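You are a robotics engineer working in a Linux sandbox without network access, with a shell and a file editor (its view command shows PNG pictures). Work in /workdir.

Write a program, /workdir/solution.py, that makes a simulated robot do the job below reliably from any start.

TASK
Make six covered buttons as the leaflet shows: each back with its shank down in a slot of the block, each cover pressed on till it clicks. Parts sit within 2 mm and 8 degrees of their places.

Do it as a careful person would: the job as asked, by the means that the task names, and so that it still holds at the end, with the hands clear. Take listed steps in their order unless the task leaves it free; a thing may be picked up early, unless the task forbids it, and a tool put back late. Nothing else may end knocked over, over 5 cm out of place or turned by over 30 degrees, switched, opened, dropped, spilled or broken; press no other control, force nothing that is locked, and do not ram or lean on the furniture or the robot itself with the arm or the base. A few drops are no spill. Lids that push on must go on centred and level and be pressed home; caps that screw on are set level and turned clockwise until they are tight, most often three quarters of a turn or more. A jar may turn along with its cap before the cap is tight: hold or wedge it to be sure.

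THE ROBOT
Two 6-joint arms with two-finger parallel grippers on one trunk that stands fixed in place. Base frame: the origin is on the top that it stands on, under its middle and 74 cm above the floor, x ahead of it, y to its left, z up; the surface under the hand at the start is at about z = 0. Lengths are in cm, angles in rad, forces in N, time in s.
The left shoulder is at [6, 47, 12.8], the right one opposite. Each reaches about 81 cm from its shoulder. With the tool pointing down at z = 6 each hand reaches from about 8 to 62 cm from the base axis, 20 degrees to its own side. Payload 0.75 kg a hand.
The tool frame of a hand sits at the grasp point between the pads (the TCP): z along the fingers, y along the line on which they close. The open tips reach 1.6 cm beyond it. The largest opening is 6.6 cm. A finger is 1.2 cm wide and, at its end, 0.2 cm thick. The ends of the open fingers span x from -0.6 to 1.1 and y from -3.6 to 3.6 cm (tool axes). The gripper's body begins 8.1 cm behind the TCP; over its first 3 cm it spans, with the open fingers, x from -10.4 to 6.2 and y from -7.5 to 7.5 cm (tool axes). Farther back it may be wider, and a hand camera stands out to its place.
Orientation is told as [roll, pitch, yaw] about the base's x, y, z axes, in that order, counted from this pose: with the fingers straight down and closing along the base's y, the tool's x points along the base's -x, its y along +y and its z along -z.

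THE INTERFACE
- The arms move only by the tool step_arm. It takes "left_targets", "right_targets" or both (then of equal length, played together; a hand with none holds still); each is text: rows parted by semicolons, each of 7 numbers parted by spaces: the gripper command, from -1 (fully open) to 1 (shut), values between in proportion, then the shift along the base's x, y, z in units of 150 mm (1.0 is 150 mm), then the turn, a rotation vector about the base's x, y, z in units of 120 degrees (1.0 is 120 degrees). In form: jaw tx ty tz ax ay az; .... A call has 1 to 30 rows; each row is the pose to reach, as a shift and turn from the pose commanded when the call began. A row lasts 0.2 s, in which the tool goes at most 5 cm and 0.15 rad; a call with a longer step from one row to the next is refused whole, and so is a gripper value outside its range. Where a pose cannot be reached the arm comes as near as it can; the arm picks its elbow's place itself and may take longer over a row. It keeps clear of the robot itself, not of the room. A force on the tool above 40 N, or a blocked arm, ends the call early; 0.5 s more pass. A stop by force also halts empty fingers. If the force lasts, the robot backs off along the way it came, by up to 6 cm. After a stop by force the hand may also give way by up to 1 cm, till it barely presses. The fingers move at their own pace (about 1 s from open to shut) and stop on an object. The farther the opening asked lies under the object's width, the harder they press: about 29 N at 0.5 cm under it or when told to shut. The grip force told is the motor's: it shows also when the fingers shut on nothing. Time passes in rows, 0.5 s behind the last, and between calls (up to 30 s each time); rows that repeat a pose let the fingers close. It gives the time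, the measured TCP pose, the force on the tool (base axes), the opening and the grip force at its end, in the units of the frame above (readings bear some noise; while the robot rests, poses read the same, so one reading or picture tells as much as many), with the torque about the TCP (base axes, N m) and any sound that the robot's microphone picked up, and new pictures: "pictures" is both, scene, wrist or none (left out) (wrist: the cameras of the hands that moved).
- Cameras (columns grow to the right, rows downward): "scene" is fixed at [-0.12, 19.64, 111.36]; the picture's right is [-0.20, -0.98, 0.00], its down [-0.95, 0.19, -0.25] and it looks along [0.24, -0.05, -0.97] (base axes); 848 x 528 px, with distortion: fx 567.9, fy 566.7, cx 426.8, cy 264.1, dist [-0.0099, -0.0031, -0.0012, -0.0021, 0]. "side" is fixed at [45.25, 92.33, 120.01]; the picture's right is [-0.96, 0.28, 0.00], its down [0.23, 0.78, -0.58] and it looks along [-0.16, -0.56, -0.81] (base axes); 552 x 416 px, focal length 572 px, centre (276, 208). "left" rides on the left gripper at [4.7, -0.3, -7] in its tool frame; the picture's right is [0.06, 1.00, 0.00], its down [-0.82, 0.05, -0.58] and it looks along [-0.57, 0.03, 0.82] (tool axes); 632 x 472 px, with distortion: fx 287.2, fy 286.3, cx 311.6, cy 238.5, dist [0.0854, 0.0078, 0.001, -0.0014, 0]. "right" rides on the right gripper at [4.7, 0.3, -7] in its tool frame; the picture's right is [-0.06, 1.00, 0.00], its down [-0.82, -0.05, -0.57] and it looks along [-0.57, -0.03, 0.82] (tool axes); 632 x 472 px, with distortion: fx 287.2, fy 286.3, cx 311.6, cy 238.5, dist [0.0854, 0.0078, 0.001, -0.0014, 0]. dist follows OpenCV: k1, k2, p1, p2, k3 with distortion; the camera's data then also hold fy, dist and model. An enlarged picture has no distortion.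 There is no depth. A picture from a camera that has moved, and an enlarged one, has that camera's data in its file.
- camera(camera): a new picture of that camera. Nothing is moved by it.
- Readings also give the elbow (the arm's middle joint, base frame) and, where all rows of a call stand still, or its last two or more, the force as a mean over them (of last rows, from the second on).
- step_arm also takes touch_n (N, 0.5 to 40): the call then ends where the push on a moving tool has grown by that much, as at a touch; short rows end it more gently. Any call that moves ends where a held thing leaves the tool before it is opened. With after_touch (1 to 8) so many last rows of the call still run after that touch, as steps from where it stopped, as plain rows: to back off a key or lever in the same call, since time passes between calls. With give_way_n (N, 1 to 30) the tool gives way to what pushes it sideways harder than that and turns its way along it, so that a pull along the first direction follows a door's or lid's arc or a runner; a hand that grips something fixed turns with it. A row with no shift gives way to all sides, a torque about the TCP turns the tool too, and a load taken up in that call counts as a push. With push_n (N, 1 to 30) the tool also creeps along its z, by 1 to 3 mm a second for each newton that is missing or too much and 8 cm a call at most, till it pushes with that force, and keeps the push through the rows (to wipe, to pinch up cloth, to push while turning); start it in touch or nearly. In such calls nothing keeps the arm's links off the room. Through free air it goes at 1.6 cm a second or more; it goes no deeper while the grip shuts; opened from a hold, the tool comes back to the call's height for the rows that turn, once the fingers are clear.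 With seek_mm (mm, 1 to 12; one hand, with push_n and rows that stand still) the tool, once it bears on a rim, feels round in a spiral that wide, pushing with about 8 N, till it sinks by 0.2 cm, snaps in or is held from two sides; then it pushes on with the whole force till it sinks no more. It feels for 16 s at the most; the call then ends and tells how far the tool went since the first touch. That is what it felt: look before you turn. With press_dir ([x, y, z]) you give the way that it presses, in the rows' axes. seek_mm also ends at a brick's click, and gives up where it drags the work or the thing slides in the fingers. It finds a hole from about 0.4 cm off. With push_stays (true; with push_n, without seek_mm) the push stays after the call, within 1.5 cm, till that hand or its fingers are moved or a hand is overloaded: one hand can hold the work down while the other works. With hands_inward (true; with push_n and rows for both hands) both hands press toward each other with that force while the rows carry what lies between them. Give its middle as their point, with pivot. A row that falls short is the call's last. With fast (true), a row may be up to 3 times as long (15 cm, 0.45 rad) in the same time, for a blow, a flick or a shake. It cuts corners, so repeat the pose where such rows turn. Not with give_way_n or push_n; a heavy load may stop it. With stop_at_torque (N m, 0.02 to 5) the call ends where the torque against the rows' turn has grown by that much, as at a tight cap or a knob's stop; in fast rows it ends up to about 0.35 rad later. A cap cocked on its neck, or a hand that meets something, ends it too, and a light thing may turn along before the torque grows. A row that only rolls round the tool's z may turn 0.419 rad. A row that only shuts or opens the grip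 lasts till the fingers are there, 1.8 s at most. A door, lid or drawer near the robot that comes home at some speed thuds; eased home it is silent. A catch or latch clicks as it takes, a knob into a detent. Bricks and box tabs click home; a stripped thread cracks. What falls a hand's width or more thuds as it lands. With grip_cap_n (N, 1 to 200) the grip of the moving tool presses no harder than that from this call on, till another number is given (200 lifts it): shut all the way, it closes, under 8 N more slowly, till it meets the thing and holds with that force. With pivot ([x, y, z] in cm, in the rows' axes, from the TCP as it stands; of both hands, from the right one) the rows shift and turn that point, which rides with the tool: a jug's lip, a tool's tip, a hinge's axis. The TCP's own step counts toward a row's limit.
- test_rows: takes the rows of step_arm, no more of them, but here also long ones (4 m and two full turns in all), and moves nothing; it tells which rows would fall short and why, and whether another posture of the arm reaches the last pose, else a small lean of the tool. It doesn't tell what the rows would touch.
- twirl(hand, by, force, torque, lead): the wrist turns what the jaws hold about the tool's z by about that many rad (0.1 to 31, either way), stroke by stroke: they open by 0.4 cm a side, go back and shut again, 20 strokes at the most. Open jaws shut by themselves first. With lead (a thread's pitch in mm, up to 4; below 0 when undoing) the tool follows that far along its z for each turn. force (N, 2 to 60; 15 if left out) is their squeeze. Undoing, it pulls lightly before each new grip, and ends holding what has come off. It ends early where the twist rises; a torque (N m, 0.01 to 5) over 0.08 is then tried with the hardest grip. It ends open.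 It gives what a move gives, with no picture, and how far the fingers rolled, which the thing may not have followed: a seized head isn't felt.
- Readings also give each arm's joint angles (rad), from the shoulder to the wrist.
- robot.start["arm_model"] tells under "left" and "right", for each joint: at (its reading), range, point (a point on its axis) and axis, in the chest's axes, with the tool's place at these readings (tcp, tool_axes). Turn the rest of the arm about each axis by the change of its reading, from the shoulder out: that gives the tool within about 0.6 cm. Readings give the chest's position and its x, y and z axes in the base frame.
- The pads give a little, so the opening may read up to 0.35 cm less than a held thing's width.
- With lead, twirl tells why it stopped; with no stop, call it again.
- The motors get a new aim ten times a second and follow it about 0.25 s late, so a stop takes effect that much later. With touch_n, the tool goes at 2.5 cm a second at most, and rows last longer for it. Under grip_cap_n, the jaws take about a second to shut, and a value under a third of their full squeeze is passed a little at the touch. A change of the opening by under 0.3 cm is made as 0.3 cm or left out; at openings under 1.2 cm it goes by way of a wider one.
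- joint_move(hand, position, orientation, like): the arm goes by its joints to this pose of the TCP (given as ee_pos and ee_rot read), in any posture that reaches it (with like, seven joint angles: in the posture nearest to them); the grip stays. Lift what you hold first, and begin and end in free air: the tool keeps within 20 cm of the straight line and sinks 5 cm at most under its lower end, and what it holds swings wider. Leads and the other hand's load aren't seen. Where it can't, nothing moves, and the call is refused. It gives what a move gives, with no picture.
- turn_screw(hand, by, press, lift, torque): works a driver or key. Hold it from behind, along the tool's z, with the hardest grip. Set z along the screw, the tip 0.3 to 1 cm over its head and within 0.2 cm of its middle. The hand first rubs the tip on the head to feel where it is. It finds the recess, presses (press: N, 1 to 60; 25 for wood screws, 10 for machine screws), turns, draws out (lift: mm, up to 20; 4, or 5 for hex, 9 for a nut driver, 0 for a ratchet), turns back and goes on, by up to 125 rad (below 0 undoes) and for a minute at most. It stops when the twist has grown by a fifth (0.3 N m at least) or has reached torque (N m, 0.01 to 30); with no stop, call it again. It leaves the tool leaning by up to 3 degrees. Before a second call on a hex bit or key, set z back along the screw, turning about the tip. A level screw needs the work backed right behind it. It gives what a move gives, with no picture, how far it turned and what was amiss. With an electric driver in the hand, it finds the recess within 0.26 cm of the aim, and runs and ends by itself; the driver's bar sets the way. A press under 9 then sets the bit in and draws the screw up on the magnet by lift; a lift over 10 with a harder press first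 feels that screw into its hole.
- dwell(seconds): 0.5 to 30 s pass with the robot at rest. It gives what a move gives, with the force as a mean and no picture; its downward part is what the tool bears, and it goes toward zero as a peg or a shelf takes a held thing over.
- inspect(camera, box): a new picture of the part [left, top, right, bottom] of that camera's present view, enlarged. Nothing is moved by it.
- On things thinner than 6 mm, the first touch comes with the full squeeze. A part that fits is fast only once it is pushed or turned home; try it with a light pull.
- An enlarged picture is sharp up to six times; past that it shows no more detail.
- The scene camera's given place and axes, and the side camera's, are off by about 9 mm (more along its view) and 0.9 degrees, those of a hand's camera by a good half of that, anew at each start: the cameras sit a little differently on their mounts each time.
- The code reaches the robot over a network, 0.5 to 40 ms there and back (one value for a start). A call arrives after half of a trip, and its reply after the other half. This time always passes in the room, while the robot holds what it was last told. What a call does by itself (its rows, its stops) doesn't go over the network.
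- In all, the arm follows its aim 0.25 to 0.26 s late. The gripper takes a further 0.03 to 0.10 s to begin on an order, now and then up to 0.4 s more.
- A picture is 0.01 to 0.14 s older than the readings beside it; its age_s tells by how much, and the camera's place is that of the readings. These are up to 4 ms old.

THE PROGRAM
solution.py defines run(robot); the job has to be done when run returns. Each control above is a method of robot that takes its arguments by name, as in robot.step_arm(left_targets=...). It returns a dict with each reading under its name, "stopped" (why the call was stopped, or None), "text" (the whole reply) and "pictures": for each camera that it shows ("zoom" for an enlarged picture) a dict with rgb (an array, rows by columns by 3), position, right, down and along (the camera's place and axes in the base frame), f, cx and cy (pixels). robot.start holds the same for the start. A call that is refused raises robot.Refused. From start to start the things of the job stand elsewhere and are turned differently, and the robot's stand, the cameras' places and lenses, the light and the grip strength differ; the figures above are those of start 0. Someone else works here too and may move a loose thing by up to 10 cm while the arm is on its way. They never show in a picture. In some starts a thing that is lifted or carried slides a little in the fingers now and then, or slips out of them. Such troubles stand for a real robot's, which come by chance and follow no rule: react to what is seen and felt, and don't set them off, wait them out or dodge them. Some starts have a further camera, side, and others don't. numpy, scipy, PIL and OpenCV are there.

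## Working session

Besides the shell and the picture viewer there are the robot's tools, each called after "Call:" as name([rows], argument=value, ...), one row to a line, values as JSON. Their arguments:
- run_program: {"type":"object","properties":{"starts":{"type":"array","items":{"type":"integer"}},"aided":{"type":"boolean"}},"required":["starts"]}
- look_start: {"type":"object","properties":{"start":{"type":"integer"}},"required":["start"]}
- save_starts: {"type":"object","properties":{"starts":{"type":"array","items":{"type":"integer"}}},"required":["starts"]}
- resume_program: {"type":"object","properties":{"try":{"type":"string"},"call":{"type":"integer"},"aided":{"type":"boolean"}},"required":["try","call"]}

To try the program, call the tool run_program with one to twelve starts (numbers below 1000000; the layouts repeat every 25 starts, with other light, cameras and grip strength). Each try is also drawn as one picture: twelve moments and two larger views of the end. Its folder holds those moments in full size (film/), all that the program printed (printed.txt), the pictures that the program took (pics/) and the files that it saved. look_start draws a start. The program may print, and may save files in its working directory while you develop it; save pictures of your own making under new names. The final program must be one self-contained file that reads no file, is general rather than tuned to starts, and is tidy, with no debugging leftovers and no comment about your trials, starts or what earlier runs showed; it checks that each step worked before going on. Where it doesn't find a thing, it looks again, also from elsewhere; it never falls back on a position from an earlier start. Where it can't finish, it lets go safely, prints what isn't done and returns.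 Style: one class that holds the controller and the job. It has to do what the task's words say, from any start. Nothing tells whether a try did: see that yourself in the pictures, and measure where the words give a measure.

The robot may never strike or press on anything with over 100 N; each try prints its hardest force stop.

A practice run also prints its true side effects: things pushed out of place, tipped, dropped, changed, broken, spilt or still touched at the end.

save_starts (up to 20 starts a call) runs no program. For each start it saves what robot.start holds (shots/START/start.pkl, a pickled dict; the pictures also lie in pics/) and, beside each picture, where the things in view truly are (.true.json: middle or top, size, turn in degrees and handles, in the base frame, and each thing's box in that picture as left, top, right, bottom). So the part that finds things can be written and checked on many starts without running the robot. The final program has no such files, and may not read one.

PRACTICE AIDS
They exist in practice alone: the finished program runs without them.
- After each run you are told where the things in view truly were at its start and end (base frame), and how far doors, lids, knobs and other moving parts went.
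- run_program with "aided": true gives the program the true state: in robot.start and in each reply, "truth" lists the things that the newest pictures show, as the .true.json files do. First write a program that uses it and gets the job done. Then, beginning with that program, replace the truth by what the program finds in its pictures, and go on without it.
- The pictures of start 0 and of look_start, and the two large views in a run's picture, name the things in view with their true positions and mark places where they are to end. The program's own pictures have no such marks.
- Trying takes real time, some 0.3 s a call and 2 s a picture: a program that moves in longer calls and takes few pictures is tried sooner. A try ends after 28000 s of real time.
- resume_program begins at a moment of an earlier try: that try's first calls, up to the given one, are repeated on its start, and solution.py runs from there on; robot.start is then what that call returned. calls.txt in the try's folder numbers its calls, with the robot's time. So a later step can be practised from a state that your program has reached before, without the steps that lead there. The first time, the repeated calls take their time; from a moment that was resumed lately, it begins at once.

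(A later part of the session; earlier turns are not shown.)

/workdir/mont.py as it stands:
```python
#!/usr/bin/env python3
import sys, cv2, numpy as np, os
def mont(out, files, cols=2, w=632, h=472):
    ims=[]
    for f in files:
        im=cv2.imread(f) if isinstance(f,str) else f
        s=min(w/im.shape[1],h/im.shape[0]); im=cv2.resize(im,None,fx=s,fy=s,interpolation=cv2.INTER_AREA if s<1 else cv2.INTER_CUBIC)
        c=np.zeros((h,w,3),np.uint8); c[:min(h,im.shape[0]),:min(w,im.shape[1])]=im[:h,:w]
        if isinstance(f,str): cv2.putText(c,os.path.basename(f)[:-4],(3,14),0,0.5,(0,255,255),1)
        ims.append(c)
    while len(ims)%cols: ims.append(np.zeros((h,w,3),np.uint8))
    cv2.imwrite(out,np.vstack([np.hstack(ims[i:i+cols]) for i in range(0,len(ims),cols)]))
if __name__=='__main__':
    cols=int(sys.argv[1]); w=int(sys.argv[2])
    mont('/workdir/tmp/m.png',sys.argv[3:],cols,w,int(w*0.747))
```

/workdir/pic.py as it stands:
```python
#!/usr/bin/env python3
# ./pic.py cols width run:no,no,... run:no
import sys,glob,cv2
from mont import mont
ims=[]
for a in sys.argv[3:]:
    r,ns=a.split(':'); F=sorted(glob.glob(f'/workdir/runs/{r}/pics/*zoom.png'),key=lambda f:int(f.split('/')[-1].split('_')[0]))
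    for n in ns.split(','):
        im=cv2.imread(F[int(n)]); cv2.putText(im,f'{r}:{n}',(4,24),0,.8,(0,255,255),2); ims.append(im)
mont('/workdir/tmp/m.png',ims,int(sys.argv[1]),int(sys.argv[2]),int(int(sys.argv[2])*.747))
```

```bash
cd /workdir && cat src/00_head.py src/20_arm.py src/22_motion.py
```

```text
"""Makes six covered buttons: backs into the slots of the block, then covers pressed onto them.

Lengths are in cm and angles in rad. Poses are 4x4 matrices. A part's frame lies in the middle
of its top with z up; a back's y axis runs along its shank. The block's frame lies in the middle
of its top, y along the slots and x toward the row of large buttons.
"""
from itertools import product
from types import SimpleNamespace as Record

import cv2
import numpy as np
from numpy.linalg import inv, norm
from scipy import ndimage
from scipy.spatial.transform import Rotation

X, Y, Z = np.eye(3)
DOWN = np.diag([-1.0, 1.0, -1.0])
HANDS = ("left", "right")
OPEN = 6.6
TRIES = 8
# Merits of a fit: the least that is believed, and a sure one.
CREDIBLE, SURE = 0.64, 0.77
CARRY_HEIGHT, FREE_HEIGHT = 7.0, 12.0
TIPS = np.array([0.33, 0.0, 1.6])
PADS = TIPS - 0.3 * Z
PITCHES = (0, -0.15, 0.15, -0.3, 0.3, -0.45, 0.45, -0.6, 0.6)
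EASEL = np.array([[x, y, z] for x, z in ((0, 0), (13.5, 26.5), (19.3, 0)) for y in (-21, 21)])
AREA = np.array([[4.0, -36.0], [64.0, 72.0]])
BLOCK_HALF, BLOCK_TOP = np.array([6.72, 10.47]), 2.0
SLOTS = np.array([[x, y, 0.0] for x in (3.1, -3.5) for y in (6.8, 0.0, -6.8)])
BOARD_HALF, BOARD_TOP = np.array([8.0, 11.0]), 0.8
POSTS = np.array([[x, y, 0.8] for x in (4, -4) for y in (7.2, 0, -7.2)])
# The leaflet's steps in order: each kind of part with the number of the slot that it goes to.
STEPS = [("large back", 2), ("large back", 1), ("large back", 0),
         ("small back", 5), ("small back", 4), ("small back", 3),
         ("red cover", 2), ("yellow cover", 1), ("blue cover", 0),
         ("orange cover", 5), ("pink cover", 4), ("green cover", 3)]
BACKS = {"large back": 2.0, "small back": 1.5}
DASH_HALF = np.array([0.152, 0.803])
COVERS = {"red cover": 2.2, "yellow cover": 2.2, "blue cover": 2.2,
          "orange cover": 1.7, "pink cover": 1.7, "green cover": 1.7}
UPTURNED = {"upturned " + kind: radius for kind, radius in BACKS.items()}
RADIUS = {**BACKS, **UPTURNED, **COVERS}
# Heights: of the part, of its top over the block when home, and from its top down to where it is gripped.
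SHAPES = {**dict.fromkeys(BACKS, Record(height=1.6, seat=0.8, grip=0.5)),
          **dict.fromkeys(UPTURNED, Record(height=0.8, seat=0.8, grip=0.1)),
          **dict.fromkeys(COVERS, Record(height=1.4, seat=1.5, grip=0.85))}
EDGE, FIRST_EDGE, DARK_LINE, WHITE_LINE = range(4)
# A cover's hue, its white ring and the border of its middle as shares of its radius, and that border's look.
PRINTS = {"red cover": (1, 0.425, 0.663, WHITE_LINE), "yellow cover": (45, 0.441, 0.667, DARK_LINE),
          "blue cover": (218, 0.444, 0.645, EDGE), "orange cover": (23, 0.442, 0.667, DARK_LINE),
          "pink cover": (318, 0.443, 0.669, DARK_LINE), "green cover": (136, 0.443, 0.643, EDGE)}
# Where a fit begins: factors on the distance, each with tilts about the part's x and y axes.
VARIANTS = [(1, 0, 0), (1, 0, 0.45), (1, 0, -0.45), (0.93, 0, 0), (1.07, 0, 0),
            (1, 0.4, 0), (1, -0.4, 0), (1, 0, 0.85), (1, 0, -0.85)]
# How far each joint's command has to lead it before it overcomes its friction.
FRICTION = np.array([0.0022, 0.0, 0.006, 0.002, 0.001, 0.002])
SHOULDER_FRICTION = np.array([0, 0.0003, 0, 0, 0, 0])
STIFFNESS = np.array([43.0, 265.0, 227.0, 78.0, 37.0, 10.4]) * 100
# Points on the edges of the end of a shut finger, in the tool's frame.
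FINGER = TIPS + [[x * (0.51 + 0.21 * up), y * (0.15 + 0.28 * up), -up]
                 for x, y, up in product((-1, 1), (0, 1), range(4))]
# Balls (x, y, z, radius in the tool's frame) that enclose the gripper and the wrist.
HULL = np.array([[0.3, 3.2, 0.8, 0.9], [0.3, -3.2, 0.8, 0.9], [0.3, 4, -2.5, 1.5], [0.3, -4, -2.5, 1.5],
                 [0, 5.5, -6, 2], [0, -5.5, -6, 2], [0, 5, -9.5, 2.8], [0, -5, -9.5, 2.8],
                 [4.2, 0, -8.7, 2.3], [-8, 0, -10, 2.8], [-8.5, 0, -13, 3], [-4, 0, -12, 3],
                 [0, 0, -15, 4], [0, 0, -21, 4]])
# Points of the tool's frame, each with the distance that the robot keeps it from the arm's own base.
GUARDED = np.array([[0, 3.6, 0, 13.3], [0, -3.6, 0, 13.3], [0, 5, -8, 15.5], [0, -5, -8, 15.5], [0, 0, -20, 15.2]])


def turn(vector):
    return Rotation.from_rotvec(np.array(vector, float)).as_matrix()


def turn_of(matrix):
    return Rotation.from_matrix(matrix[:3, :3]).as_rotvec()


def frame(rotation=np.eye(3), origin=(0, 0, 0)):
    pose = np.eye(4)
    pose[:3, :3], pose[:3, 3] = rotation, origin
    return pose


def camera_pose(picture):
    axes = np.column_stack([picture["right"], picture["down"], picture["along"]])
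    return frame(Rotation.from_matrix(axes).as_matrix(), picture["position"])


def shift(vector):
    return frame(origin=vector)


def carry(pose, points):
    return np.asarray(points) @ pose[:3, :3].T + pose[:3, 3]


def unit(vectors):
    return vectors / (norm(vectors, axis=-1, keepdims=True) + 1e-12)


def swing(a, b):
    """The shortest rotation vector that takes direction a to direction b."""
    axis = np.cross(a, b)
    return unit(axis) * np.arctan2(norm(axis), np.dot(a, b))


def tilt_of(pose):
    return norm(swing(Z, pose[:3, 2]))


def levelled(pose):
    return frame(turn(swing(pose[:3, 2], Z)) @ pose[:3, :3], pose[:3, 3])


def apart(a, b):
    """The level distance between two poses."""
    return norm(a[:2, 3] - b[:2, 3])


def outside(pose, half, points):
    """The level distance of points from the edge of a slab of this half size; negative over the slab."""
    return np.max(np.abs(carry(inv(pose), points)[..., :2]) - half, axis=-1)


def grid(*axes):
    return np.stack(np.meshgrid(*axes, indexing="ij"), -1).reshape(-1, len(axes)).astype(float)


def changed(record, **fields):
    return Record(**{**vars(record), **fields})


def upright(kind):
    return kind.removeprefix("upturned ")


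def merit_of(part):
    """How well a part fits what was seen; a plain disc is matched so easily that it counts for less."""
    return part.merit * (CREDIBLE if part.kind in UPTURNED else 1)


class Setback(Exception):
    """A step did not work; it may be tried again."""


class ButtonMaker:
    def __init__(self, robot):
        self.robot, self.state = robot, dict(robot.start)
        self.scene_error = np.eye(4)
        self.block = self.leaflet = None
        self.boards, self.loose, self.failed_grasps = [], [], []
        self.filled, self.pressed, self.clicked = {}, set(), False
        self.arms = {}
        for hand in HANDS:
            model = robot.start["arm_model"][hand]
            corners = np.array([*model["point"][1:6:2], model["tcp"]])
            camera = inv(self.reading(hand)) @ camera_pose(robot.start["pictures"][hand])
            self.arms[hand] = Record(
                shoulder=corners[0] + robot.start["chest position"], lengths=norm(np.diff(corners, axis=0), axis=1),
                camera=camera, twist=np.zeros(3), offset=np.zeros(3), calibrated=False,
                slack=np.zeros(6), gap=OPEN, held=None)

    # ------------------------------------------------------------------ arm geometry

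    def reading(self, hand):
        rotation = Rotation.from_euler("xyz", self.state[hand + "_ee_rot"]).as_matrix() @ DOWN
        return frame(rotation, self.state[hand + "_ee_pos"])

    def forward(self, hand, q):
        """Tool pose for the angles of waist, shoulder, elbow, forearm, wrist and roll."""
        arm = self.arms[hand]
        waist = turn(q[0] * Z)
        forearm = waist @ turn((q[1] + q[2]) * Y)
        tool = forearm @ turn(q[3] * Z) @ turn(q[4] * Y) @ turn(q[5] * Z)
        links = np.array([waist @ turn(q[1] * Y) @ Z, forearm @ Z, tool @ Z])
        return frame(tool, arm.shoulder + arm.lengths @ links)

    def joints(self, hand, pose):
        """Joint angles for a tool pose with the elbow up; it is straight where out of reach."""
        arm = self.arms[hand]
        upper, fore, tool = arm.lengths
        wrist = pose[:3, 3] - tool * pose[:3, 2] - arm.shoulder
        waist = np.arctan2(wrist[1], wrist[0])
        elbow = np.arccos(np.clip((wrist @ wrist - upper**2 - fore**2) / (2 * upper * fore), -1, 1))
        shoulder = (np.arctan2(norm(wrist[:2]), wrist[2])
                    - np.arctan2(fore * np.sin(elbow), upper + fore * np.cos(elbow)))
        rest = (turn(waist * Z) @ turn((shoulder + elbow) * Y)).T @ pose[:3, :3]
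        return np.array([waist, shoulder, elbow, np.arctan2(rest[1, 2], rest[0, 2]),
                         np.arccos(np.clip(rest[2, 2], -1, 1)), np.arctan2(rest[2, 1], -rest[2, 0])])

    def reachable(self, hand, pose, spare=0.0):
        pose = self.corrected(hand, pose, -1)
        q = self.joints(hand, pose)
        from_base = norm((carry(pose, GUARDED[:, :3]) - self.arms[hand].shoulder)[:, :2], axis=1)
        low = np.array([-2.6, -1.5, 0.2, -1.5, 0.25, -3.0]) + spare
        high = np.array([2.6, 1.4, 2.88, 1.5, 2.17, 3.0]) - spare * np.array([1, 0.2, 0.3, 1, 1, 1])
        return bool(np.all((q > low) & (q < high)) and np.all(from_base > GUARDED[:, 3] + 5 * spare))

    def from_polar(self, hand, polar):
        """Tool pose from bearing, radius and height about the shoulder, two leans and a roll."""
        bearing, radius, height, lean_x, lean_y, roll = polar
        about = turn(bearing * Z)
        origin = self.arms[hand].shoulder * [1, 1, 0] + about @ [radius, 0, height]
        return frame(about @ turn([lean_x, lean_y, 0]) @ turn(roll * Z) @ DOWN, origin)

    def to_polar(self, hand, pose):
        offset = pose[:3, 3] - self.arms[hand].shoulder
        bearing = np.arctan2(offset[1], offset[0])
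        local = turn(-bearing * Z) @ pose[:3, :3] @ DOWN
        lean = swing(Z, local[:, 2])
        rolled = turn(-lean) @ local
        return np.array([bearing, norm(offset[:2]), pose[2, 3], lean[0], lean[1],
                         np.arctan2(rolled[1, 0], rolled[0, 0])])

    # ------------------------------------------------------------------ motion

    def corrected(self, hand, pose, sign=1):
        """The true tool pose for a read one or, with sign -1, the read one for a true one."""
        arm = self.arms[hand]
        twist = turn(self.to_polar(hand, pose)[0] * Z) @ arm.twist
        return frame(turn(sign * twist) @ pose[:3, :3], pose[:3, 3] + sign * arm.offset)

    def where(self, hand):
        return self.corrected(hand, self.reading(hand))

    def learn(self, hand, pose):
        """Takes this as the tool's true pose now."""
        arm, read = self.arms[hand], self.reading(hand)
        arm.twist = turn(-self.to_polar(hand, read)[0] * Z) @ turn_of(pose @ inv(read))
        arm.offset = pose[:3, 3] - read[:3, 3]

    def listen(self, reply):
        self.clicked |= any(sound in str(reply.get("heard")) for sound in ("snap", "click"))
        return reply

    def send(self, hand, aims, **options):
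        """Leads the command from the first of these poses through the others, one row each."""
        arm = self.arms[hand]
        for first in range(0, len(aims) - 1, 30):
            start, *rest = aims[first:first + 31]
            rows = [[1 - 2 * arm.gap / OPEN, *(aim - start)[:3, 3] / 15, *turn_of(aim @ inv(start)) / np.radians(120)]
                    for aim in rest]
            text = ";".join(" ".join(f"{value:.6f}" for value in row) for row in rows)
            self.state.update(self.listen(self.robot.step_arm(**{hand + "_targets": text}, **options)))
            if self.state["stopped"]:
                arm.slack = np.zeros(6)
                raise Setback(f"the {hand} arm was stopped: {self.state['stopped']}")

    def drive(self, hand, postures):
        """Leads the joints through these angles, allowing for their friction."""
        arm = self.arms[hand]
        q = self.joints(hand, self.reading(hand))
        aims = [self.forward(hand, q + arm.slack)]
        for goal in postures:
            friction = FRICTION + SHOULDER_FRICTION * self.to_polar(hand, self.forward(hand, goal))[1]
            arm.slack = np.where(np.abs(goal - q) > 4e-4, np.sign(goal - q) * friction, arm.slack)
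            aims.append(self.forward(hand, goal + arm.slack))
            q = goal
        self.send(hand, aims + aims[-1:] * 2)

    def follow(self, hand, poses):
        self.drive(hand, [self.joints(hand, self.corrected(hand, pose, -1)) for pose in poses])

    def levers(self, hand, q):
        """How the fingertips shift with each joint."""
        tips = [carry(self.forward(hand, q + step), TIPS) for step in 1e-4 * np.eye(7, 6)]
        return (np.array(tips[:6]) - tips[6]).T * 1e4

    def nudge(self, hand, step, rows=1):
        """A small shift by waist, shoulder and wrist; the elbow, which moves in jerks, is left at rest."""
        q = self.joints(hand, self.reading(hand))
        change = np.zeros(6)
        change[[0, 1, 4]] = np.linalg.solve(self.levers(hand, q)[:, [0, 1, 4]], step)
        rows = max(rows, int(np.abs(change).sum() / 0.04) + 1)
        self.drive(hand, [q + change * (row + 1) / rows for row in range(rows)])

    def line(self, hand, start, end, pace):
        """Poses along a straight way, at most pace apart, turning as the wrist's joints allow."""
        first, last = self.to_polar(hand, start), self.to_polar(hand, end)

        def at(share):
            place = self.to_polar(hand, frame(DOWN, start[:3, 3] + share * (end - start)[:3, 3]))[:3]
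            return self.from_polar(hand, [*place, *(first + share * (last - first))[3:]])

        rough = [at(share) for share in np.linspace(0, 1, 5)]
        turning = 4 * max(norm(turn_of(a @ inv(b))) for a, b in zip(rough, rough[1:]))
        count = int(max(norm((end - start)[:3, 3]) / pace, turning / 0.1)) + 1
        return [at((index + 1) / count) for index in range(count)]

    def move(self, hand, goal, pace=1.0, within=None):
        """Goes straight to a pose; with within, corrects until the readings are that near to it."""
        for _ in range(3):
            self.follow(hand, self.line(hand, self.where(hand), goal, pace))
            if within is None or norm((self.where(hand) - goal)[:3, 3]) < within:
                return

    def set_gap(self, hand, gap, squeeze=200):
        self.arms[hand].gap = min(gap, OPEN)
        self.send(hand, [self.reading(hand)] * 5, grip_cap_n=squeeze)

    def clearance(self, hand, pose):
        """How far the gripper keeps from the trunk, the leaflet and what is behind it, and its body from the table."""
        balls, radii = carry(pose, HULL[:, :3]), HULL[:, 3]
        from_axis = norm(balls[:, :2], axis=1)
        from_base = norm(balls[:, :2] - self.arms[hand].shoulder[:2], axis=1)
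        gaps = [from_axis - 2.8, np.maximum(from_axis - 5.5, balls[:, 2] - 6), from_base - 6.5]
        undersides = balls + np.outer(np.where(HULL[:, 2] < -4, -radii - 0.6, 99), Z)
        if undersides[:, 2].min() < 3.5:
            gaps += [self.elbow_room(undersides), radii + 3 * undersides[:, 2] - 0.8]
        if self.leaflet is not None:
            x, y, z = carry(inv(self.leaflet), balls).T
            profile = np.max([0.454 * z - 0.891 * x, z - 26.5, x - 19.3], 0)
            beyond = np.array([profile, np.abs(y) - 21])
            gaps.append(norm(np.maximum(beyond, 0), axis=0) + np.minimum(beyond.max(0), 0))
            rear = max([carry(self.leaflet, EASEL)[:, 0].max() + 2] + [part.pose[0, 3] + 8 for part in self.loose])
            gaps.append(rear - balls[:, 0])
        return np.min(np.array(gaps) - radii)

    def strain(self, hand, pose):
        """How awkward a tool pose is, by the joints' limits and the room around; infinite if not possible."""
        above = shift(max(0, CARRY_HEIGHT - pose[2, 3]) * Z) @ pose
        room = self.clearance(hand, pose) if self.reachable(hand, pose) and self.reachable(hand, above) else -9
        if room < -0.5:
            return np.inf
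        tight = not (self.reachable(hand, pose, 0.15) and self.reachable(hand, above, 0.15))
        return tight + max(0, 2.8 - room) ** 2 + 0.1 * abs(self.to_polar(hand, pose)[5])

    def easiest(self, hand, options):
        """Of pairs of a cost and a tool pose, the one whose cost and strain together are least."""
        best = (np.inf, None)
        for cost, pose in sorted(options, key=lambda option: option[0]):
            if cost >= best[0]:
                break
            best = min(best, (cost + self.strain(hand, pose), pose), key=lambda option: option[0])
        return best

    def route(self, hand, start, end, pace):
        """A way between two poses in free air, round the obstacles where the straight one is not clear."""
        wanted = min(2.5, self.clearance(hand, start) - 0.3, self.clearance(hand, end) - 0.3)
        first, last = self.to_polar(hand, start), self.to_polar(hand, end)
        places = (start[:3, 3] + end[:3, 3]) / 2 + grid(range(-20, 21, 5), range(-20, 21, 5), [0])
        places = sorted(places, key=lambda p: norm(p - start[:3, 3]) + norm(p - end[:3, 3]))
        for place in [None, *places]:
            stops = [start, end]
            if place is not None:
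                polar = self.to_polar(hand, frame(DOWN, place))[:3]
                stops[1:1] = [self.from_polar(hand, [*polar, *ends[3:]]) for ends in (first, last)]
                if not all(self.reachable(hand, p) and self.clearance(hand, p) > wanted for p in stops[1:3]):
                    continue
            way = [pose for a, b in zip(stops, stops[1:]) for pose in self.line(hand, a, b, pace)]
            if all(self.reachable(hand, pose, -0.05) and self.clearance(hand, pose) > wanted for pose in way):
                return way
        raise Setback(f"no clear way for the {hand} hand")

    def travel(self, hand, goal, height):
        """Rises to this height as far as the arm reaches, goes over to the goal and comes down on it."""
        def raised(pose):
            poses = [shift(lift * Z) @ pose for lift in np.arange(height - pose[2, 3], 0, -0.5)]
            return next((higher for higher in poses if self.reachable(hand, higher)), pose)

        if goal is None:
            raise Setback(f"the place is out of the {hand} hand's reach")
        start = self.where(hand)
        way = self.route(hand, raised(start), raised(goal), 2.5 if self.arms[hand].held else 3.5)
        rise = self.line(hand, start, raised(start), 1.5)
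        self.follow(hand, rise + rise[-1:] + way + way[-1:] + self.line(hand, way[-1], goal, 2.0))

    def park(self, hand, bearing=0.0):
        """Draws the hand back beside its own shoulder, away from the work."""
        goal = self.from_polar(hand, [bearing, 24, 19, 0, 0, 0])
        if norm((self.where(hand) - goal)[:3, 3]) > 3:
            self.travel(hand, goal, FREE_HEIGHT)
```

```bash
cd /workdir && ./pic.py 3 632 026_start97609:21,22,37,47,73,235 && grep -n -B7 "SETBACK" runs/026_start97609/log.txt | grep -v "plan_grasp\|5.30\|^--" | cut -c1-170 | sed -n 1,70p
```

```text
49-54   glance(left, [20.18 50.98  1.5 ], 8) -> (large back[27.18 54.41  2.3 ]t25y-46m0.98, large back[19.91 50.14  1.57]t2y123m0.88) 
51-56   refit(pic22, large back, [19.91 50.14  1.57]t2y123) -> [19.92 50.18  1.59]t2y124 
52-59   nudge(left, [-0.05  0.01 -0.19]) ->  [20.38 50.23  2.32]t9y4
53-60   set_gap(left, 0) ->  2.24 [20.38 50.26  2.36]t9y4 room 3.1
55:62   pick(left, large back[20.18 50.98  1.5 ]t0y126m0.87) SETBACK the fingers did not close on the large back pic22 gaps 5.32 6.6
90-94   glance(left, [19.19 51.27  1.36], 8) -> (large back[19.42 51.04  1.59]t24y118m0.88) 
92-96   refit(pic37, large back, [19.42 51.04  1.59]t24y118) -> [19.47 51.03  1.58]t24y118 
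93-99   nudge(left, [-0.09 -0.01 -0.08]) ->  [19.82 51.46  2.54]t20y28
94-100   set_gap(left, 0) ->  2.5 [20.   51.24  2.77]t21y28 room 2.6
96:102   pick(left, large back[19.19 51.27  1.36]t22y119m0.96) SETBACK the fingers did not close on the large back pic37 gaps 5.3 6.6
106-113   glance(left, [18.99 52.24  1.5 ], 8) -> (large back[18.79 51.23  1.48]t24y115m0.91) 
108-115   refit(pic47, large back, [18.79 51.23  1.48]t24y115) -> [19.16 51.37  1.59]t24y115 
109-118   nudge(left, [ 0.01 -0.08 -0.08]) ->  [19.51 51.74  2.55]t21y24
110-119   set_gap(left, 0) ->  2.16 [19.84 51.49  2.77]t21y24 room 2.9
112:121   pick(left, large back[18.99 52.24  1.5 ]t0y115m0.96) SETBACK the fingers did not close on the large back pic47 gaps 5.32 6.6
139-170   glance(left, [18.59 51.8   1.72], 8) -> (large back[19.01 51.75  1.68]t25y112m0.91) 
141-172   refit(pic73, large back, [19.01 51.75  1.68]t25y112) -> [19.01 51.78  1.63]t24y112 
142-175   nudge(left, [ 0.07 -0.1  -0.22]) ->  [19.41 52.26  2.59]t22y38
143-176   set_gap(left, 0) ->  0.0 [19.67 52.18  2.72]t22y38 room 3.4
145:178   pick(left, large back[18.59 51.8   1.72]t24y112m0.93) SETBACK the fingers did not close on the large back pic73 gaps 5.24 6.6
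172-227   glance(left, [17.93 52.36  1.64], 8) -> (large back[18.06 52.22  1.62]t23y111m0.94) 
174-229   refit(pic99, large back, [18.06 52.22  1.62]t23y111) -> [18.06 52.23  1.57]t23y112 
175-232   nudge(left, [ 0.03  0.09 -0.13]) ->  [18.64 52.32  2.23]t15y35
176-233   set_gap(left, 0) ->  2.48 [18.72 52.29  2.34]t15y36 room 3.2
178:235   pick(left, large back[17.93 52.36  1.64]t23y111m0.92) SETBACK the fingers did not close on the large back pic99 gaps 5.28 6.6
203-282  pick(left, large back[17.67 52.83  1.72]t24y112m0.93) @828s
205-284   glance(left, [17.67 52.83  1.72], 8) -> (large back[18.1  52.82  1.68]t25y111m0.91) 
207-286   refit(pic125, large back, [18.1  52.82  1.68]t25y111) -> [18.08 52.77  1.59]t24y111 
208-289   set_gap(left, 0) ->  0.0 [18.54 53.1   2.75]t19y37 room 1.7
210:291   pick(left, large back[17.67 52.83  1.72]t24y112m0.93) SETBACK the fingers did not close on the large back pic125 gaps 5.32 6.6
237-340   glance(left, [17.62 52.91  1.72], 8) -> (large back[18.04 52.89  1.68]t25y111m0.91) 
239-342   refit(pic151, large back, [18.04 52.89  1.68]t25y111) -> [18.04 52.84  1.59]t24y111 
240-345   nudge(left, [-0.02 -0.02 -0.15]) ->  [18.23 53.21  2.56]t19y37
241-346   set_gap(left, 0) ->  0.0 [18.51 53.17  2.69]t19y37 room 1.8
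243:348   pick(left, large back[17.62 52.91  1.72]t24y111m0.93) SETBACK the fingers did not close on the large back pic151 gaps 5.28 6.6
265-395   glance(left, [18. 51.  1.], 16) -> (small back[30.28 62.25  1.77]t2y65m0.95, large back[17.44 53.27  1.71]t23y112m0.92) 
268-395  pick(left, large back[17.44 53.27  1.71]t23y112m0.92) @1142s
270-397   glance(left, [17.44 53.27  1.71], 8) -> (large back[17.87 53.25  1.67]t24y111m0.90) 
272:397   pick(left, large back[17.44 53.27  1.71]t23y112m0.92) SETBACK no clear way for the left hand pic176 gaps 6.56 6.6
299-447   glance(left, [17.44 53.26  1.68], 8) -> (large back[18.39 53.21  1.7 ]t22y112m0.92) 
301-449   refit(pic202, large back, [18.39 53.21  1.7 ]t22y112) -> [18.2  53.04  1.6 ]t22y112 
302-452   nudge(left, [ 0.02  0.   -0.23]) ->  [18.36 53.18  2.63]t25y-173
303-453   set_gap(left, 0) ->  2.16 [18.39 52.9   2.88]t26y-173 room 2.6
305:455   pick(left, large back[17.44 53.26  1.68]t23y112m0.92) SETBACK the fingers did not close on the large back pic202 gaps 5.26 6.6
453-600   set_gap(right, 5.70) ->  5.66 [19.79 -6.79  2.43]t1y75 room 7.5
454-601  lay_down(right) -> yellow cover[19.65 -7.12  2.02]t0y30m1.00 
455-601  pick(left, yellow cover[19.65 -7.12  2.02]t0y30m1.00) @1519s
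457-605   glance(left, [19.65 -7.12  2.02], 8) -> (yellow cover[20.65 -6.9   1.7 ]t0y-0m0.99) 
459-607   refit(pic235, yellow cover, [20.65 -6.9   1.7 ]t0y-0) -> [20.62 -6.91  1.64]t0y-0 
460:610   pick(left, yellow cover[19.65 -7.12  2.02]t0y30m1.00) SETBACK the fingers do not get down beside the yellow cover pic235 gaps 5.86 5.66
474-629   nudge(left, [-0.01 -0.13  0.28]) ->  [20.62 -7.31  2.1 ]t1y-75
475-630   nudge(left, [ 0.05  0.08 -0.02]) ->  [20.64 -7.32  2.32]t1y-75
476-631   nudge(left, [ 0.03  0.09 -0.19]) ->  [20.7  -7.2   2.31]t0y-75
477-632   nudge(left, [-0.01 -0.01 -0.19]) ->  [20.74 -7.13  1.79]t0y-75
478-633   nudge(left, [-0.05 -0.07  0.23]) ->  [20.83 -7.3   2.24]t0y-75
479-634   set_gap(left, 0) ->  0.0 [20.64 -7.46  2.7 ]t1y-75 room 9.6
480-635   set_gap(left, 5.70) ->  5.76 [20.6  -7.49  2.93]t1y-75 room 9.6
481:636   pick(left, yellow cover[20.14 -6.85  1.4 ]t0y-0m0.98) SETBACK the fingers did not close on the yellow cover pic245 gaps 5.76 5.66
634-805   nudge(left, [ 0.01 -0.06  0.24]) ->  [23.57 -5.48  2.6 ]t1y15
635-806   nudge(left, [-0.2   0.15 -0.3 ]) ->  [23.27 -5.44  2.17]t1y15
636-807   nudge(left, [ 0.04  0.12 -0.02]) ->  [23.22 -5.24  1.85]t0y15
637-808   nudge(left, [ 0.08 -0.04  0.23]) ->  [23.46 -5.19  2.02]t0y15
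638-809   nudge(left, [-0.11 -0.08  0.  ]) ->  [23.22 -5.32  2.2 ]t0y15
639-810   set_gap(left, 0) ->  0.0 [23.3  -5.52  2.73]t1y15 room 12.4
640-811   set_gap(left, 4.70) ->  4.76 [23.34 -5.53  2.74]t1y15 room 12.4
641:812   pick(left, green cover[22.52 -5.44  1.9 ]t0y-0m1.00) SETBACK the fingers did not close on the green cover pic277 gaps 4.76 4.68
```

View /workdir/tmp/m.png

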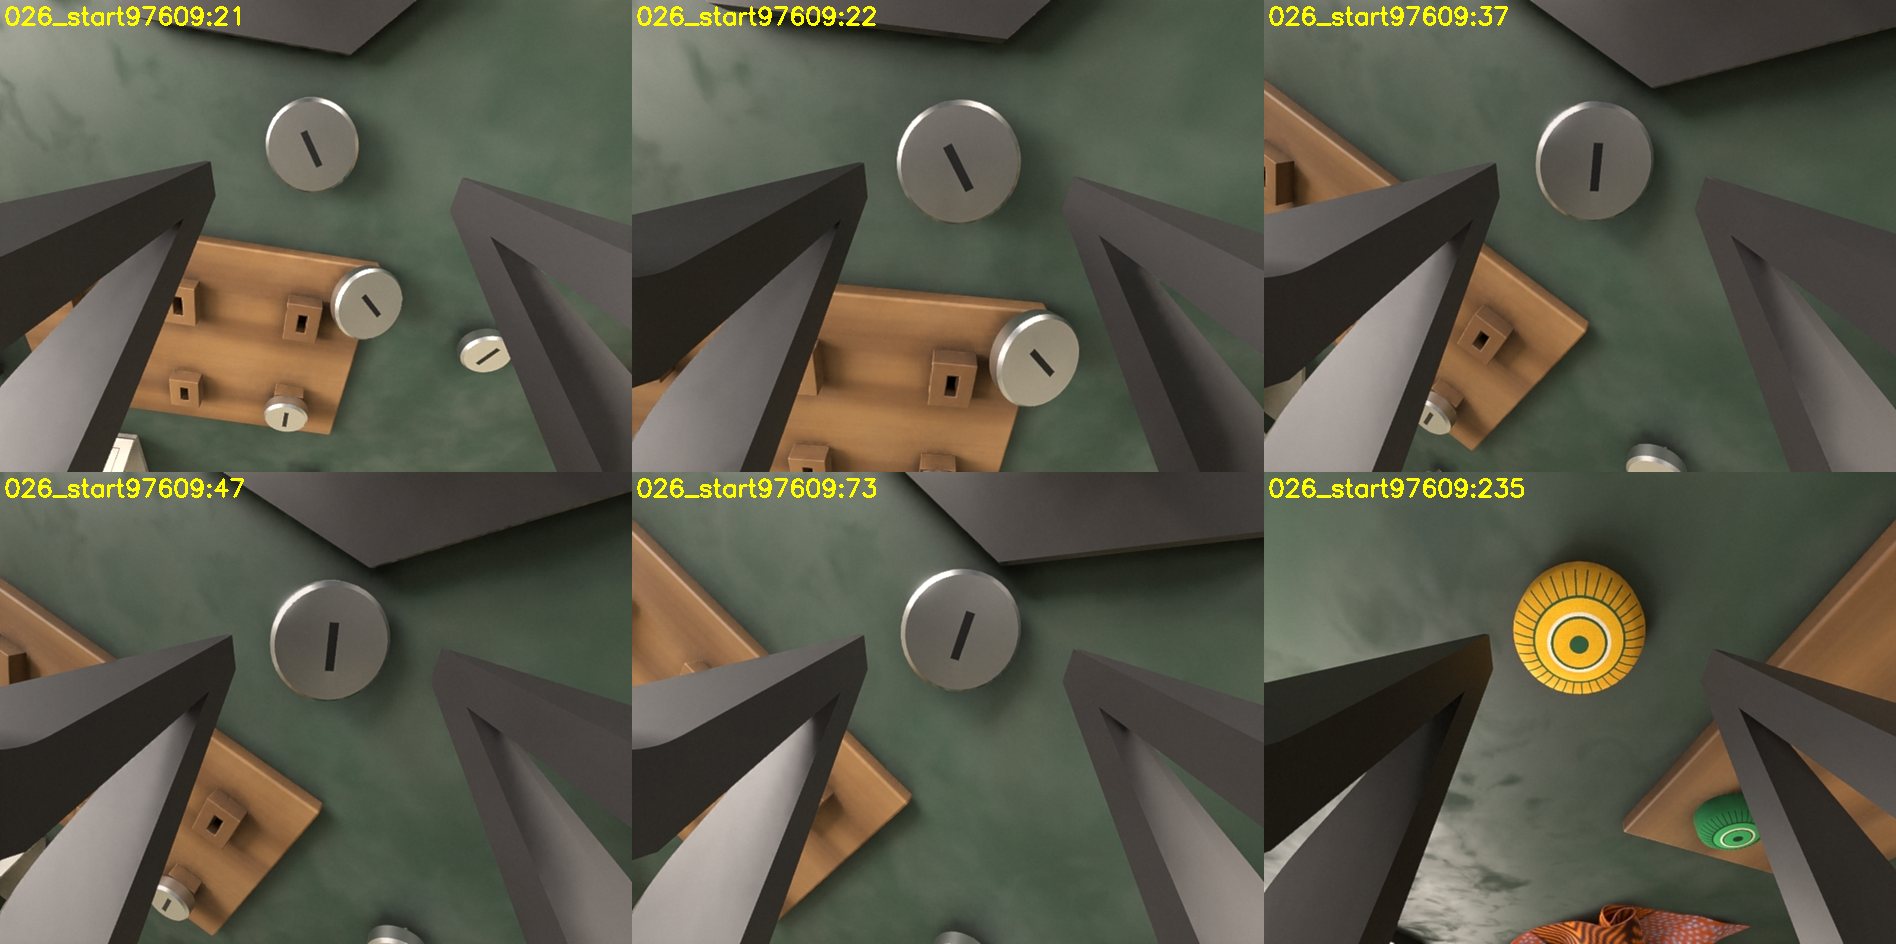

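```bash
cd /workdir && cat src/10_pictures.py; sed -n 1,20p src/12_things.py; grep -n "def find_fingers" -B22 -A40 src/12_things.py; cat dev/wrap.py
```

```text
    # ------------------------------------------------------------------ pictures

    def as_view(self, picture, hand=None):
        rgb = picture["rgb"].astype(np.float32)
        view = Record(rgb=cv2.GaussianBlur(rgb, (0, 0), 0.8), size=np.array(rgb.shape[1::-1]),
                      focal=np.array([picture["f"], picture.get("fy", picture["f"])]),
                      centre=np.array([picture["cx"], picture["cy"]]),
                      lens=picture.get("dist", np.zeros(5)), hand=hand)
        view.clear = np.zeros(rgb.shape[:2], np.float32)
        view.clear[3:-3, 3:-3] = 1
        if hand:
            view.pose = self.where(hand) @ self.arms[hand].camera
            self.hide_fingers(view)
        else:
            view.pose = self.scene_error @ camera_pose(picture)
        if self.leaflet is not None:
            corners = carry(inv(view.pose) @ self.leaflet, EASEL)
            inside = np.linspace(corners, corners[:, None], 20).reshape(-1, 3)
            self.hide(view, inside[inside[:, 2] > 1])
        return view

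    def look(self, camera, box=None):
        """A picture without distortion of the whole view or of a box of it."""
        size = np.array(self.robot.start["pictures"][camera]["rgb"].shape[1::-1])
        box = [0, 0, *size] if box is None else np.clip(box, 0, np.tile(size, 2))
        reply = self.listen(self.robot.inspect(camera=camera, box=[int(value) for value in box]))
        return self.as_view(reply["pictures"]["zoom"], camera if camera in HANDS else None)

    def look_at(self, camera, points):
        """An enlarged picture that takes in these points of the base frame."""
        whole = self.as_view(self.robot.start["pictures"][camera], camera if camera in HANDS else None)
        pixels = self.pixels(whole, points)
        low = np.clip(pixels.min(0), 0, whole.size - 100)
        return self.look(camera, [*low, *np.maximum(pixels.max(0), low + 100)])

    @staticmethod
    def project(view, points):
        """Pixels of points that are given in the camera's frame."""
        depth = np.maximum(points[..., 2], 0.05)
        x, y = points[..., 0] / depth, points[..., 1] / depth
        k1, k2, p1, p2, _ = view.lens
        square = np.minimum(x * x + y * y, 3.0)
        gain = 1 + square * (k1 + square * k2)
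        bent = np.stack([x * gain + 2 * p1 * x * y + p2 * (square + 2 * x * x),
                         y * gain + 2 * p2 * x * y + p1 * (square + 2 * y * y)], -1)
        return view.centre + view.focal * bent

    def pixels(self, view, points):
        """Pixels of points that are given in the base frame."""
        return self.project(view, carry(inv(view.pose), points))

    @staticmethod
    def sample(image, pixels):
        flat = pixels.reshape(-1, pixels.shape[-2], 2).astype(np.float32)
        values = [cv2.remap(image, flat[i:i + 30000], None, cv2.INTER_LINEAR)
                  for i in range(0, len(flat), 30000)]
        return np.concatenate(values).reshape(pixels.shape[:-1] + image.shape[2:])

    def hide(self, view, points):
        """Marks what lies behind the hull of these points (camera's frame) as not to be used."""
        if len(points):
            corners = np.clip(self.project(view, points), -30000, 30000).astype(np.int32)
            cv2.fillConvexPoly(view.clear, cv2.convexHull(corners), 0)

    def hide_fingers(self, view):
        inner = self.state[view.hand + "_finger_gap"] / 2 - 0.12
        wedge = np.array([[0.7, 0, 1.7], [0.7, 0.5, 1.7], [-0.7, 0, 1.7], [2.5, 0, -5], [-1.9, 0, -5],
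                          [2.5, 2.5, -5], [2.5, 9, -5], [-9, 9, -5], [-9, 0, -5]]) + inner * Y
        for side in (-1, 1):
            self.hide(view, carry(inv(self.arms[view.hand].camera), wedge * [1, side, 1]))

    def plan_view(self, view, low, high, height, scale):
        """The picture laid onto a level plane: rows go along x and columns along y."""
        xs, ys = (np.arange(low[i], high[i], 1 / scale) for i in (0, 1))
        pixels = self.pixels(view, grid(xs, ys, [height])).reshape(len(xs), len(ys), 2)
        return Record(rgb=self.sample(view.rgb, pixels), clear=self.sample(view.clear, pixels) > 0.99,
                      low=np.array(low[:2], float), scale=scale, height=height)

    # ------------------------------------------------------------------ outlines and their fit

    @staticmethod
    def stroke(start, end, count, kind=EDGE):
        """Outline rows hold a point, the line's direction there and its kind."""
        start, end = np.array(start, float), np.array(end, float)
        points = start + (end - start) * ((np.arange(count) + 1) / (count + 1))[:, None]
        return np.column_stack([points, np.tile(unit(end - start), (count, 1)), np.full(count, kind)])

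    def rectangle(self, middle, half_x, half_y, spacing):
        corners = np.array([[1, -1, 0], [1, 1, 0], [-1, 1, 0], [-1, -1, 0]]) * [half_x, half_y, 0] + middle
        return np.vstack([self.stroke(a, b, max(2, int(norm(b - a) / spacing)))
                          for a, b in zip(corners, np.roll(corners, -1, 0))])

    @staticmethod
    def circle(middle, radius, count, kind=EDGE):
        angles = np.linspace(0, 2 * np.pi, count, endpoint=False)
        out = np.column_stack([np.cos(angles), np.sin(angles), 0 * angles])
        return np.column_stack([middle + radius * out, np.cross(Z, out), np.full(count, kind)])

    def silhouette(self, profile, eye, count):
        """Where rays from the eye graze a round part with this profile of radii and heights."""
        rows = self.circle(0, 1, count)
        spread = (profile[:, 0] - (rows[:, :3] @ eye)[:, None]) / np.maximum(eye[2] - profile[:, 1], 0.1)
        radius, height = profile[spread.argmax(1)].T
        rows[:, :3] = rows[:, :3] * radius[:, None] + height[:, None] * Z
        return rows

    def trace(self, view, pose, outline):
        """Pixels of an outline at this pose in the camera's frame, and their outward normals."""
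        pixels = self.project(view, carry(pose, outline[:, :3]))
        ahead = self.project(view, carry(pose, outline[:, :3] + 0.01 * outline[:, 3:6]))
        return pixels, unit(ahead - pixels)[:, ::-1] * [-1, 1]

    def match_edges(self, view, pose, outline, reach):
        """For each outline point, the picture's edge across it within reach, and how clear it is."""
        pixels, across = self.trace(view, pose, outline)
        kinds = outline[:, 6:]
        beside = outline[:, :3] + np.where(kinds == WHITE_LINE, 0.09, 0.05) * np.cross(outline[:, 3:6], Z)
        widths = np.abs(np.sum((self.project(view, carry(pose, beside)) - pixels) * across, 1, keepdims=True))
        flank = (np.where(np.isin(kinds, (DARK_LINE, WHITE_LINE)), widths + 1.5, 1.0) * across)[:, None]
        steps = np.arange(-reach - 0.5, reach + 0.6, 0.5)
        strip = pixels[:, None] + steps[:, None] * across[:, None]
        inner, middle, outer = (self.sample(view.rgb, strip + side * flank) for side in (-1, 0, 1))
        dark = (outer + inner - 2 * middle).mean(-1) - 0.5 * np.abs((outer - inner).mean(-1))
        drops = np.maximum([middle.min(-1) - outer.min(-1), middle.min(-1) - inner.min(-1)], 0)
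        white = 2 * np.sqrt(drops.prod(0))
        response = np.select([kinds == DARK_LINE, kinds == WHITE_LINE], [dark, white], norm(outer - inner, axis=-1))
        response /= middle.mean((1, 2))[:, None] + 40
        response *= (self.sample(view.clear, strip) > 0.99) & (self.sample(view.clear, pixels)[:, None] > 0.99)
        before, peak, after = response[:, :-2], response[:, 1:-1], response[:, 2:]
        strength = np.where((peak > before) & (peak >= after) & (np.minimum(before, after) > 0), peak, 0)
        merit = strength * np.exp(-0.5 * (steps[1:-1] / reach) ** 2)
        passed = np.cumsum(strength > 0.08, 1) - (strength > 0.08)
        merit[(kinds == FIRST_EDGE) & (passed > 0)] = 0
        best = np.arange(len(outline)), merit.argmax(1)
        bend = np.minimum(before[best] - 2 * peak[best] + after[best], -1e-9)
        offset = steps[1:-1][best[1]] + np.clip(0.25 * (before[best] - after[best]) / bend, -0.5, 0.5)
        return pixels + offset[:, None] * across, across, np.clip((strength[best] - 0.025) / 0.06, 0, 1)

    def fit(self, view, pose, outline_for, reaches, doubt, spins=True):
        """Moves a pose (camera's frame) till its outline lies on the picture's edges.

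        outline_for gives the outline as seen from a point; doubt is how far, in cm and rad, the
        first pose may be off; without spins it is not turned about its own z. Gives the pose and
        the shares of the outline that are met and shown.
        """
        first, stiffness = pose, np.diag(np.repeat(doubt, 3) ** -2.0)
        stiffness[3:, 3:] += (not spins) * 1e6 * np.outer(pose[:3, 2], pose[:3, 2])
        for reach in reaches:
            outline = outline_for(inv(pose)[:3, 3])
            edges, across, weights = self.match_edges(view, pose, outline, reach)
            noise = max(0.5, reach / 5)
            for _ in range(4):
                points = carry(pose, outline[:, :3])
                pixels = self.project(view, points)
                misses = np.sum((edges - pixels) * across, 1)
                slopes = np.stack([np.sum((self.project(view, points + 1e-3 * axis) - pixels) * across, 1)
                                   for axis in (X, Y, Z)], 1) * 1e3
                jacobian = np.hstack([slopes, np.cross(points - pose[:3, 3], slopes)])
                trust = weights / (noise**2 + misses**2)
                covariance = inv(jacobian.T @ (jacobian * trust[:, None]) + stiffness)
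                gone = np.r_[pose[:3, 3] - first[:3, 3], turn_of(pose @ inv(first))]
                step = covariance @ (jacobian.T @ (trust * misses) - stiffness @ gone)
                pose = frame(turn(step[3:]) @ pose[:3, :3], pose[:3, 3] + step[:3])
        shown = self.sample(view.clear, pixels) > 0.99
        met = np.sum(weights * np.exp(-0.5 * misses**2))
        return Record(pose=pose, share=met / max(shown.sum(), 20), shown=shown.mean())

    def edge_score(self, view, poses, outline, flank):
        """How well an outline lies on edges at each of many like poses in the camera's frame."""
        _, across = self.trace(view, poses[len(poses) // 2], outline)
        points = outline[:, :3] @ poses[:, :3, :3].transpose(0, 2, 1) + poses[:, None, :3, 3]
        pixels = self.project(view, points)
        shade = np.log(view.rgb + 12)
        sides = [self.sample(shade, pixels + side * flank * across) for side in (-1, 1)]
        contrast = norm(sides[0] - sides[1], axis=-1) * (np.minimum(*sides).min(-1) > 2.4)
        return np.mean(contrast / (contrast + 0.3), 1)

    # ------------------------------------------------------------------ fingers, block, leaflet

    def find_fingers(self, view):
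        """The camera's true place on the hand, from the edges of the open fingers; or None."""
        strokes = []
        for side in (-1, 1):
            near, far = TIPS + [0.514, side * OPEN / 2, 0], TIPS + [-0.514, side * OPEN / 2, 0]
            strokes += [self.stroke(near + [0, side * 0.076, 0], near + [0.98, side * 1.22, -4], 20),
                        self.stroke(near, far, 12), self.stroke(far, far + [-1.04, 0, -6], 24)]
        outline = np.vstack(strokes)
        whole = changed(view, clear=np.ones_like(view.clear))
        offsets = grid(np.arange(-1.2, 1.21, 0.06), np.arange(-1.2, 1.21, 0.06), np.arange(-2.1, 2.11, 0.15))
        poses = np.tile(inv(self.arms[view.hand].camera), (len(offsets), 1, 1))
        poses[:, :3, 3] += offsets
        best = poses[self.edge_score(whole, poses, outline[::2], 2.5).argmax()]
        fitted = self.fit(whole, best, lambda eye: outline, (6, 3, 2), (1.0, 0.006))
        return inv(fitted.pose) if fitted.share > 0.6 else None

    @staticmethod
1-
2-    # ------------------------------------------------------------------ fingers, block, leaflet
3-
4:    def find_fingers(self, view):
5-        """The camera's true place on the hand, from the edges of the open fingers; or None."""
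6-        strokes = []
7-        for side in (-1, 1):
8-            near, far = TIPS + [0.514, side * OPEN / 2, 0], TIPS + [-0.514, side * OPEN / 2, 0]
9-            strokes += [self.stroke(near + [0, side * 0.076, 0], near + [0.98, side * 1.22, -4], 20),
10-                        self.stroke(near, far, 12), self.stroke(far, far + [-1.04, 0, -6], 24)]
11-        outline = np.vstack(strokes)
12-        whole = changed(view, clear=np.ones_like(view.clear))
13-        offsets = grid(np.arange(-1.2, 1.21, 0.06), np.arange(-1.2, 1.21, 0.06), np.arange(-2.1, 2.11, 0.15))
14-        poses = np.tile(inv(self.arms[view.hand].camera), (len(offsets), 1, 1))
15-        poses[:, :3, 3] += offsets
16-        best = poses[self.edge_score(whole, poses, outline[::2], 2.5).argmax()]
17-        fitted = self.fit(whole, best, lambda eye: outline, (6, 3, 2), (1.0, 0.006))
18-        return inv(fitted.pose) if fitted.share > 0.6 else None
19-
20-    @staticmethod
21-    def darkness(plan):
22-        """How much darker than its surroundings each narrow mark of a plan view is, from 0 to 1."""
23-        grey = plan.rgb.mean(2)
24-        size = int(0.55 * plan.scale) * 2 + 1
25-        ground = cv2.morphologyEx(grey, cv2.MORPH_CLOSE, cv2.getStructuringElement(cv2.MORPH_ELLIPSE, (size, size)))
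26-        return (ground - grey) / (ground + 25) * plan.clear
27-
28-    def block_guesses(self, view, low, high):
29-        """The likeliest rough poses of the block within an area, from the pattern of its slots."""
30-        if self.block is not None:
31-            yield self.block
32-        plan = self.plan_view(view, np.subtract(low, 9), np.add(high, 9), BLOCK_TOP, 8)
33-        smooth, dark = cv2.blur(plan.rgb, (9, 9)), self.darkness(plan)
34-        marks = cv2.GaussianBlur(dark * (np.ptp(smooth, axis=2) < 0.4 * (smooth.max(2) + 10)), (0, 0), 1.5)
35-        marks = cv2.dilate(marks, np.ones((7, 7))) - 1.5 * cv2.blur(dark, (33, 33))
36-        for cover in self.spot_rings(plan) if self.filled else []:
37-            cv2.circle(marks, np.int32((cover[1::-1, 3] - plan.low[::-1]) * plan.scale).tolist(), 4, 0.4, -1)
38-        marks = cv2.GaussianBlur(marks, (0, 0), 2.0)
39-        places = grid(np.arange(low[0], high[0], 0.25), np.arange(low[1], high[1], 0.25))
40-        yaws = np.radians(np.arange(-45, 46, 3))
41-        eye = view.pose[:3, 3]
42-        tops = np.array([[SHAPES[self.filled[slot]].seat if slot in self.filled else 0] for slot in range(len(SLOTS))])
43-        spread = 1 + tops / (eye[2] - BLOCK_TOP - tops)
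44-        scores = []


import time,pickle,copy,traceback
np.set_printoptions(precision=2,suppress=True,linewidth=250)
LOG=[]; SNAPS=[]
class Spy:
    def __init__(s,r): s.r=r; s.start=r.start; s.Refused=r.Refused; s.n=0; s.last=r.start.get('truth') or []; s.t0=time.time(); s.scene={}
    def __getattr__(s,name):
        f=getattr(s.r,name)
        def g(**k):
            o=f(**k); s.n+=1
            if o.get('truth') and name!='step_arm': s.last=o['truth']
            if k.get('camera')=='scene':
                if k['box'][:3]==[0,0,848]: s.scene={}
                s.scene.update({(t['name'],tuple(t['centre'])):t for t in o.get('truth') or [] if 'centre' in t})
            ex={a:b for a,b in o.items() if (a not in s.start and 'mean' not in a and a!='truth' and 'allow' not in a and a!='stops so far') or (a=='stopped' and b)}
            if ex and name=='step_arm': LOG.append(f'{s.n}     ! {ex}')
            return o
        return g
def fmt(v):
    if isinstance(v,np.ndarray) and v.shape==(4,4): return f"{v[:3,3]}t{np.degrees(np.arccos(min(1,abs(v[2,2])))):.0f}y{np.degrees(np.arctan2(-v[0,1],v[1,1])):.0f}"
    if isinstance(v,Record):
        if hasattr(v,'rgb'): return f'pic{getattr(v,"no","")}'
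        if hasattr(v,'share'): return f'share {v.share:.2f} shown {v.shown:.2f} {fmt(v.pose)}'
        return f"{v.kind}{fmt(v.pose)}m{getattr(v,'merit',0):.2f}"
    if isinstance(v,(list,tuple)): return '('+', '.join(map(fmt,v))+')'
    if isinstance(v,float): return f'{v:.2f}'
    return str(v)
DEPTH=[0]
def wrap(name,pre):
    f=getattr(ButtonMaker,name)
    def g(self,*a,**k):
        head=lambda:f"{self.robot.n} {' '*DEPTH[0]}{name}{fmt(a)}"
        if pre: LOG.append(head()+f' @{time.time()-self.robot.t0:.0f}s')
        DEPTH[0]+=1
        try: o=f(self,*a,**k)
        except Setback as e:
            if not getattr(e,'told',0): e.told=1; LOG.append(head()+f' SETBACK {e} pic{len(SNAPS)-1} gaps {self.state["left_finger_gap"]} {self.state["right_finger_gap"]}')
            raise
        finally: DEPTH[0]-=1
        x=''
        if name=='nudge': x=fmt(self.where(a[0])); o_=''
        elif name=='set_gap': x=f"{self.state[a[0]+'_finger_gap']} {fmt(self.where(a[0]))} room {self.clearance(a[0],self.where(a[0])):.1f}"
        elif name=='survey': x=fmt(self.loose)+' leaflet '+fmt(self.leaflet)+'\n      TRUTH '+'; '.join(f"{t['name'].replace('button ','')} {t['centre']} T{t['tilt']}" for t in self.robot.scene.values() if t['name'].endswith(('n back','n cover','block')))
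        elif name=='calibrate': arm=self.arms[a[0]]; x=f'{arm.offset} {np.degrees(arm.twist)} {arm.camera[:3,3]}'
        elif name=='track_block': arm=self.arms['left']; x=f'{fmt(self.block)} {arm.offset} {np.degrees(arm.twist)} held {fmt(arm.held)}'
        elif name=='check_slot':
            c=[t for t in self.robot.last if t['name'].replace('button ','')==a[0]]
            if c: t=min(c,key=lambda t:norm(t['centre']-self.seat(*a)[:3,3])); x=f"TRUE {t['centre']} {t['tilt']}"
        if not pre or x or o is not None: LOG.append(head()+f" -> {'' if isinstance(o,dict) or o is None and x else fmt(o)} {x}")
        return o
    setattr(ButtonMaker,name,g)
for n in 'do_step survey sweep pick lay_down insert press check_slot calibrate turn_over'.split():
    if hasattr(ButtonMaker,n): wrap(n,True)
for n in 'nudge set_gap refit find_block track_block glance plan_grasp feel_in find_fingers'.split(): wrap(n,False)
_look=ButtonMaker.look
def look(self,camera,box=None):
    v=_look(self,camera,box); v.no=len(SNAPS)
    st={k:copy.deepcopy(x) for k,x in vars(self).items() if k not in('robot','state')}; st['state']={k:x for k,x in self.state.items() if k not in('pictures','truth','text','arm_model')}
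    SNAPS.append(dict(n=self.robot.n,self=st,view={k:copy.deepcopy(x) for k,x in vars(v).items() if k not in('rgb','clear')},clear=np.packbits(v.clear>0),truth=self.robot.last))
    return v
ButtonMaker.look=look
def run(robot):
    r=Spy(robot)
    try: ButtonMaker(r).make_buttons()
    finally:
        print(f'{time.time()-r.t0:.0f} s real, {len(SNAPS)} pictures')
        open('log.txt','w').write('\n'.join(LOG)+'\n'); pickle.dump(SNAPS,open('snaps.pkl','wb'))
```

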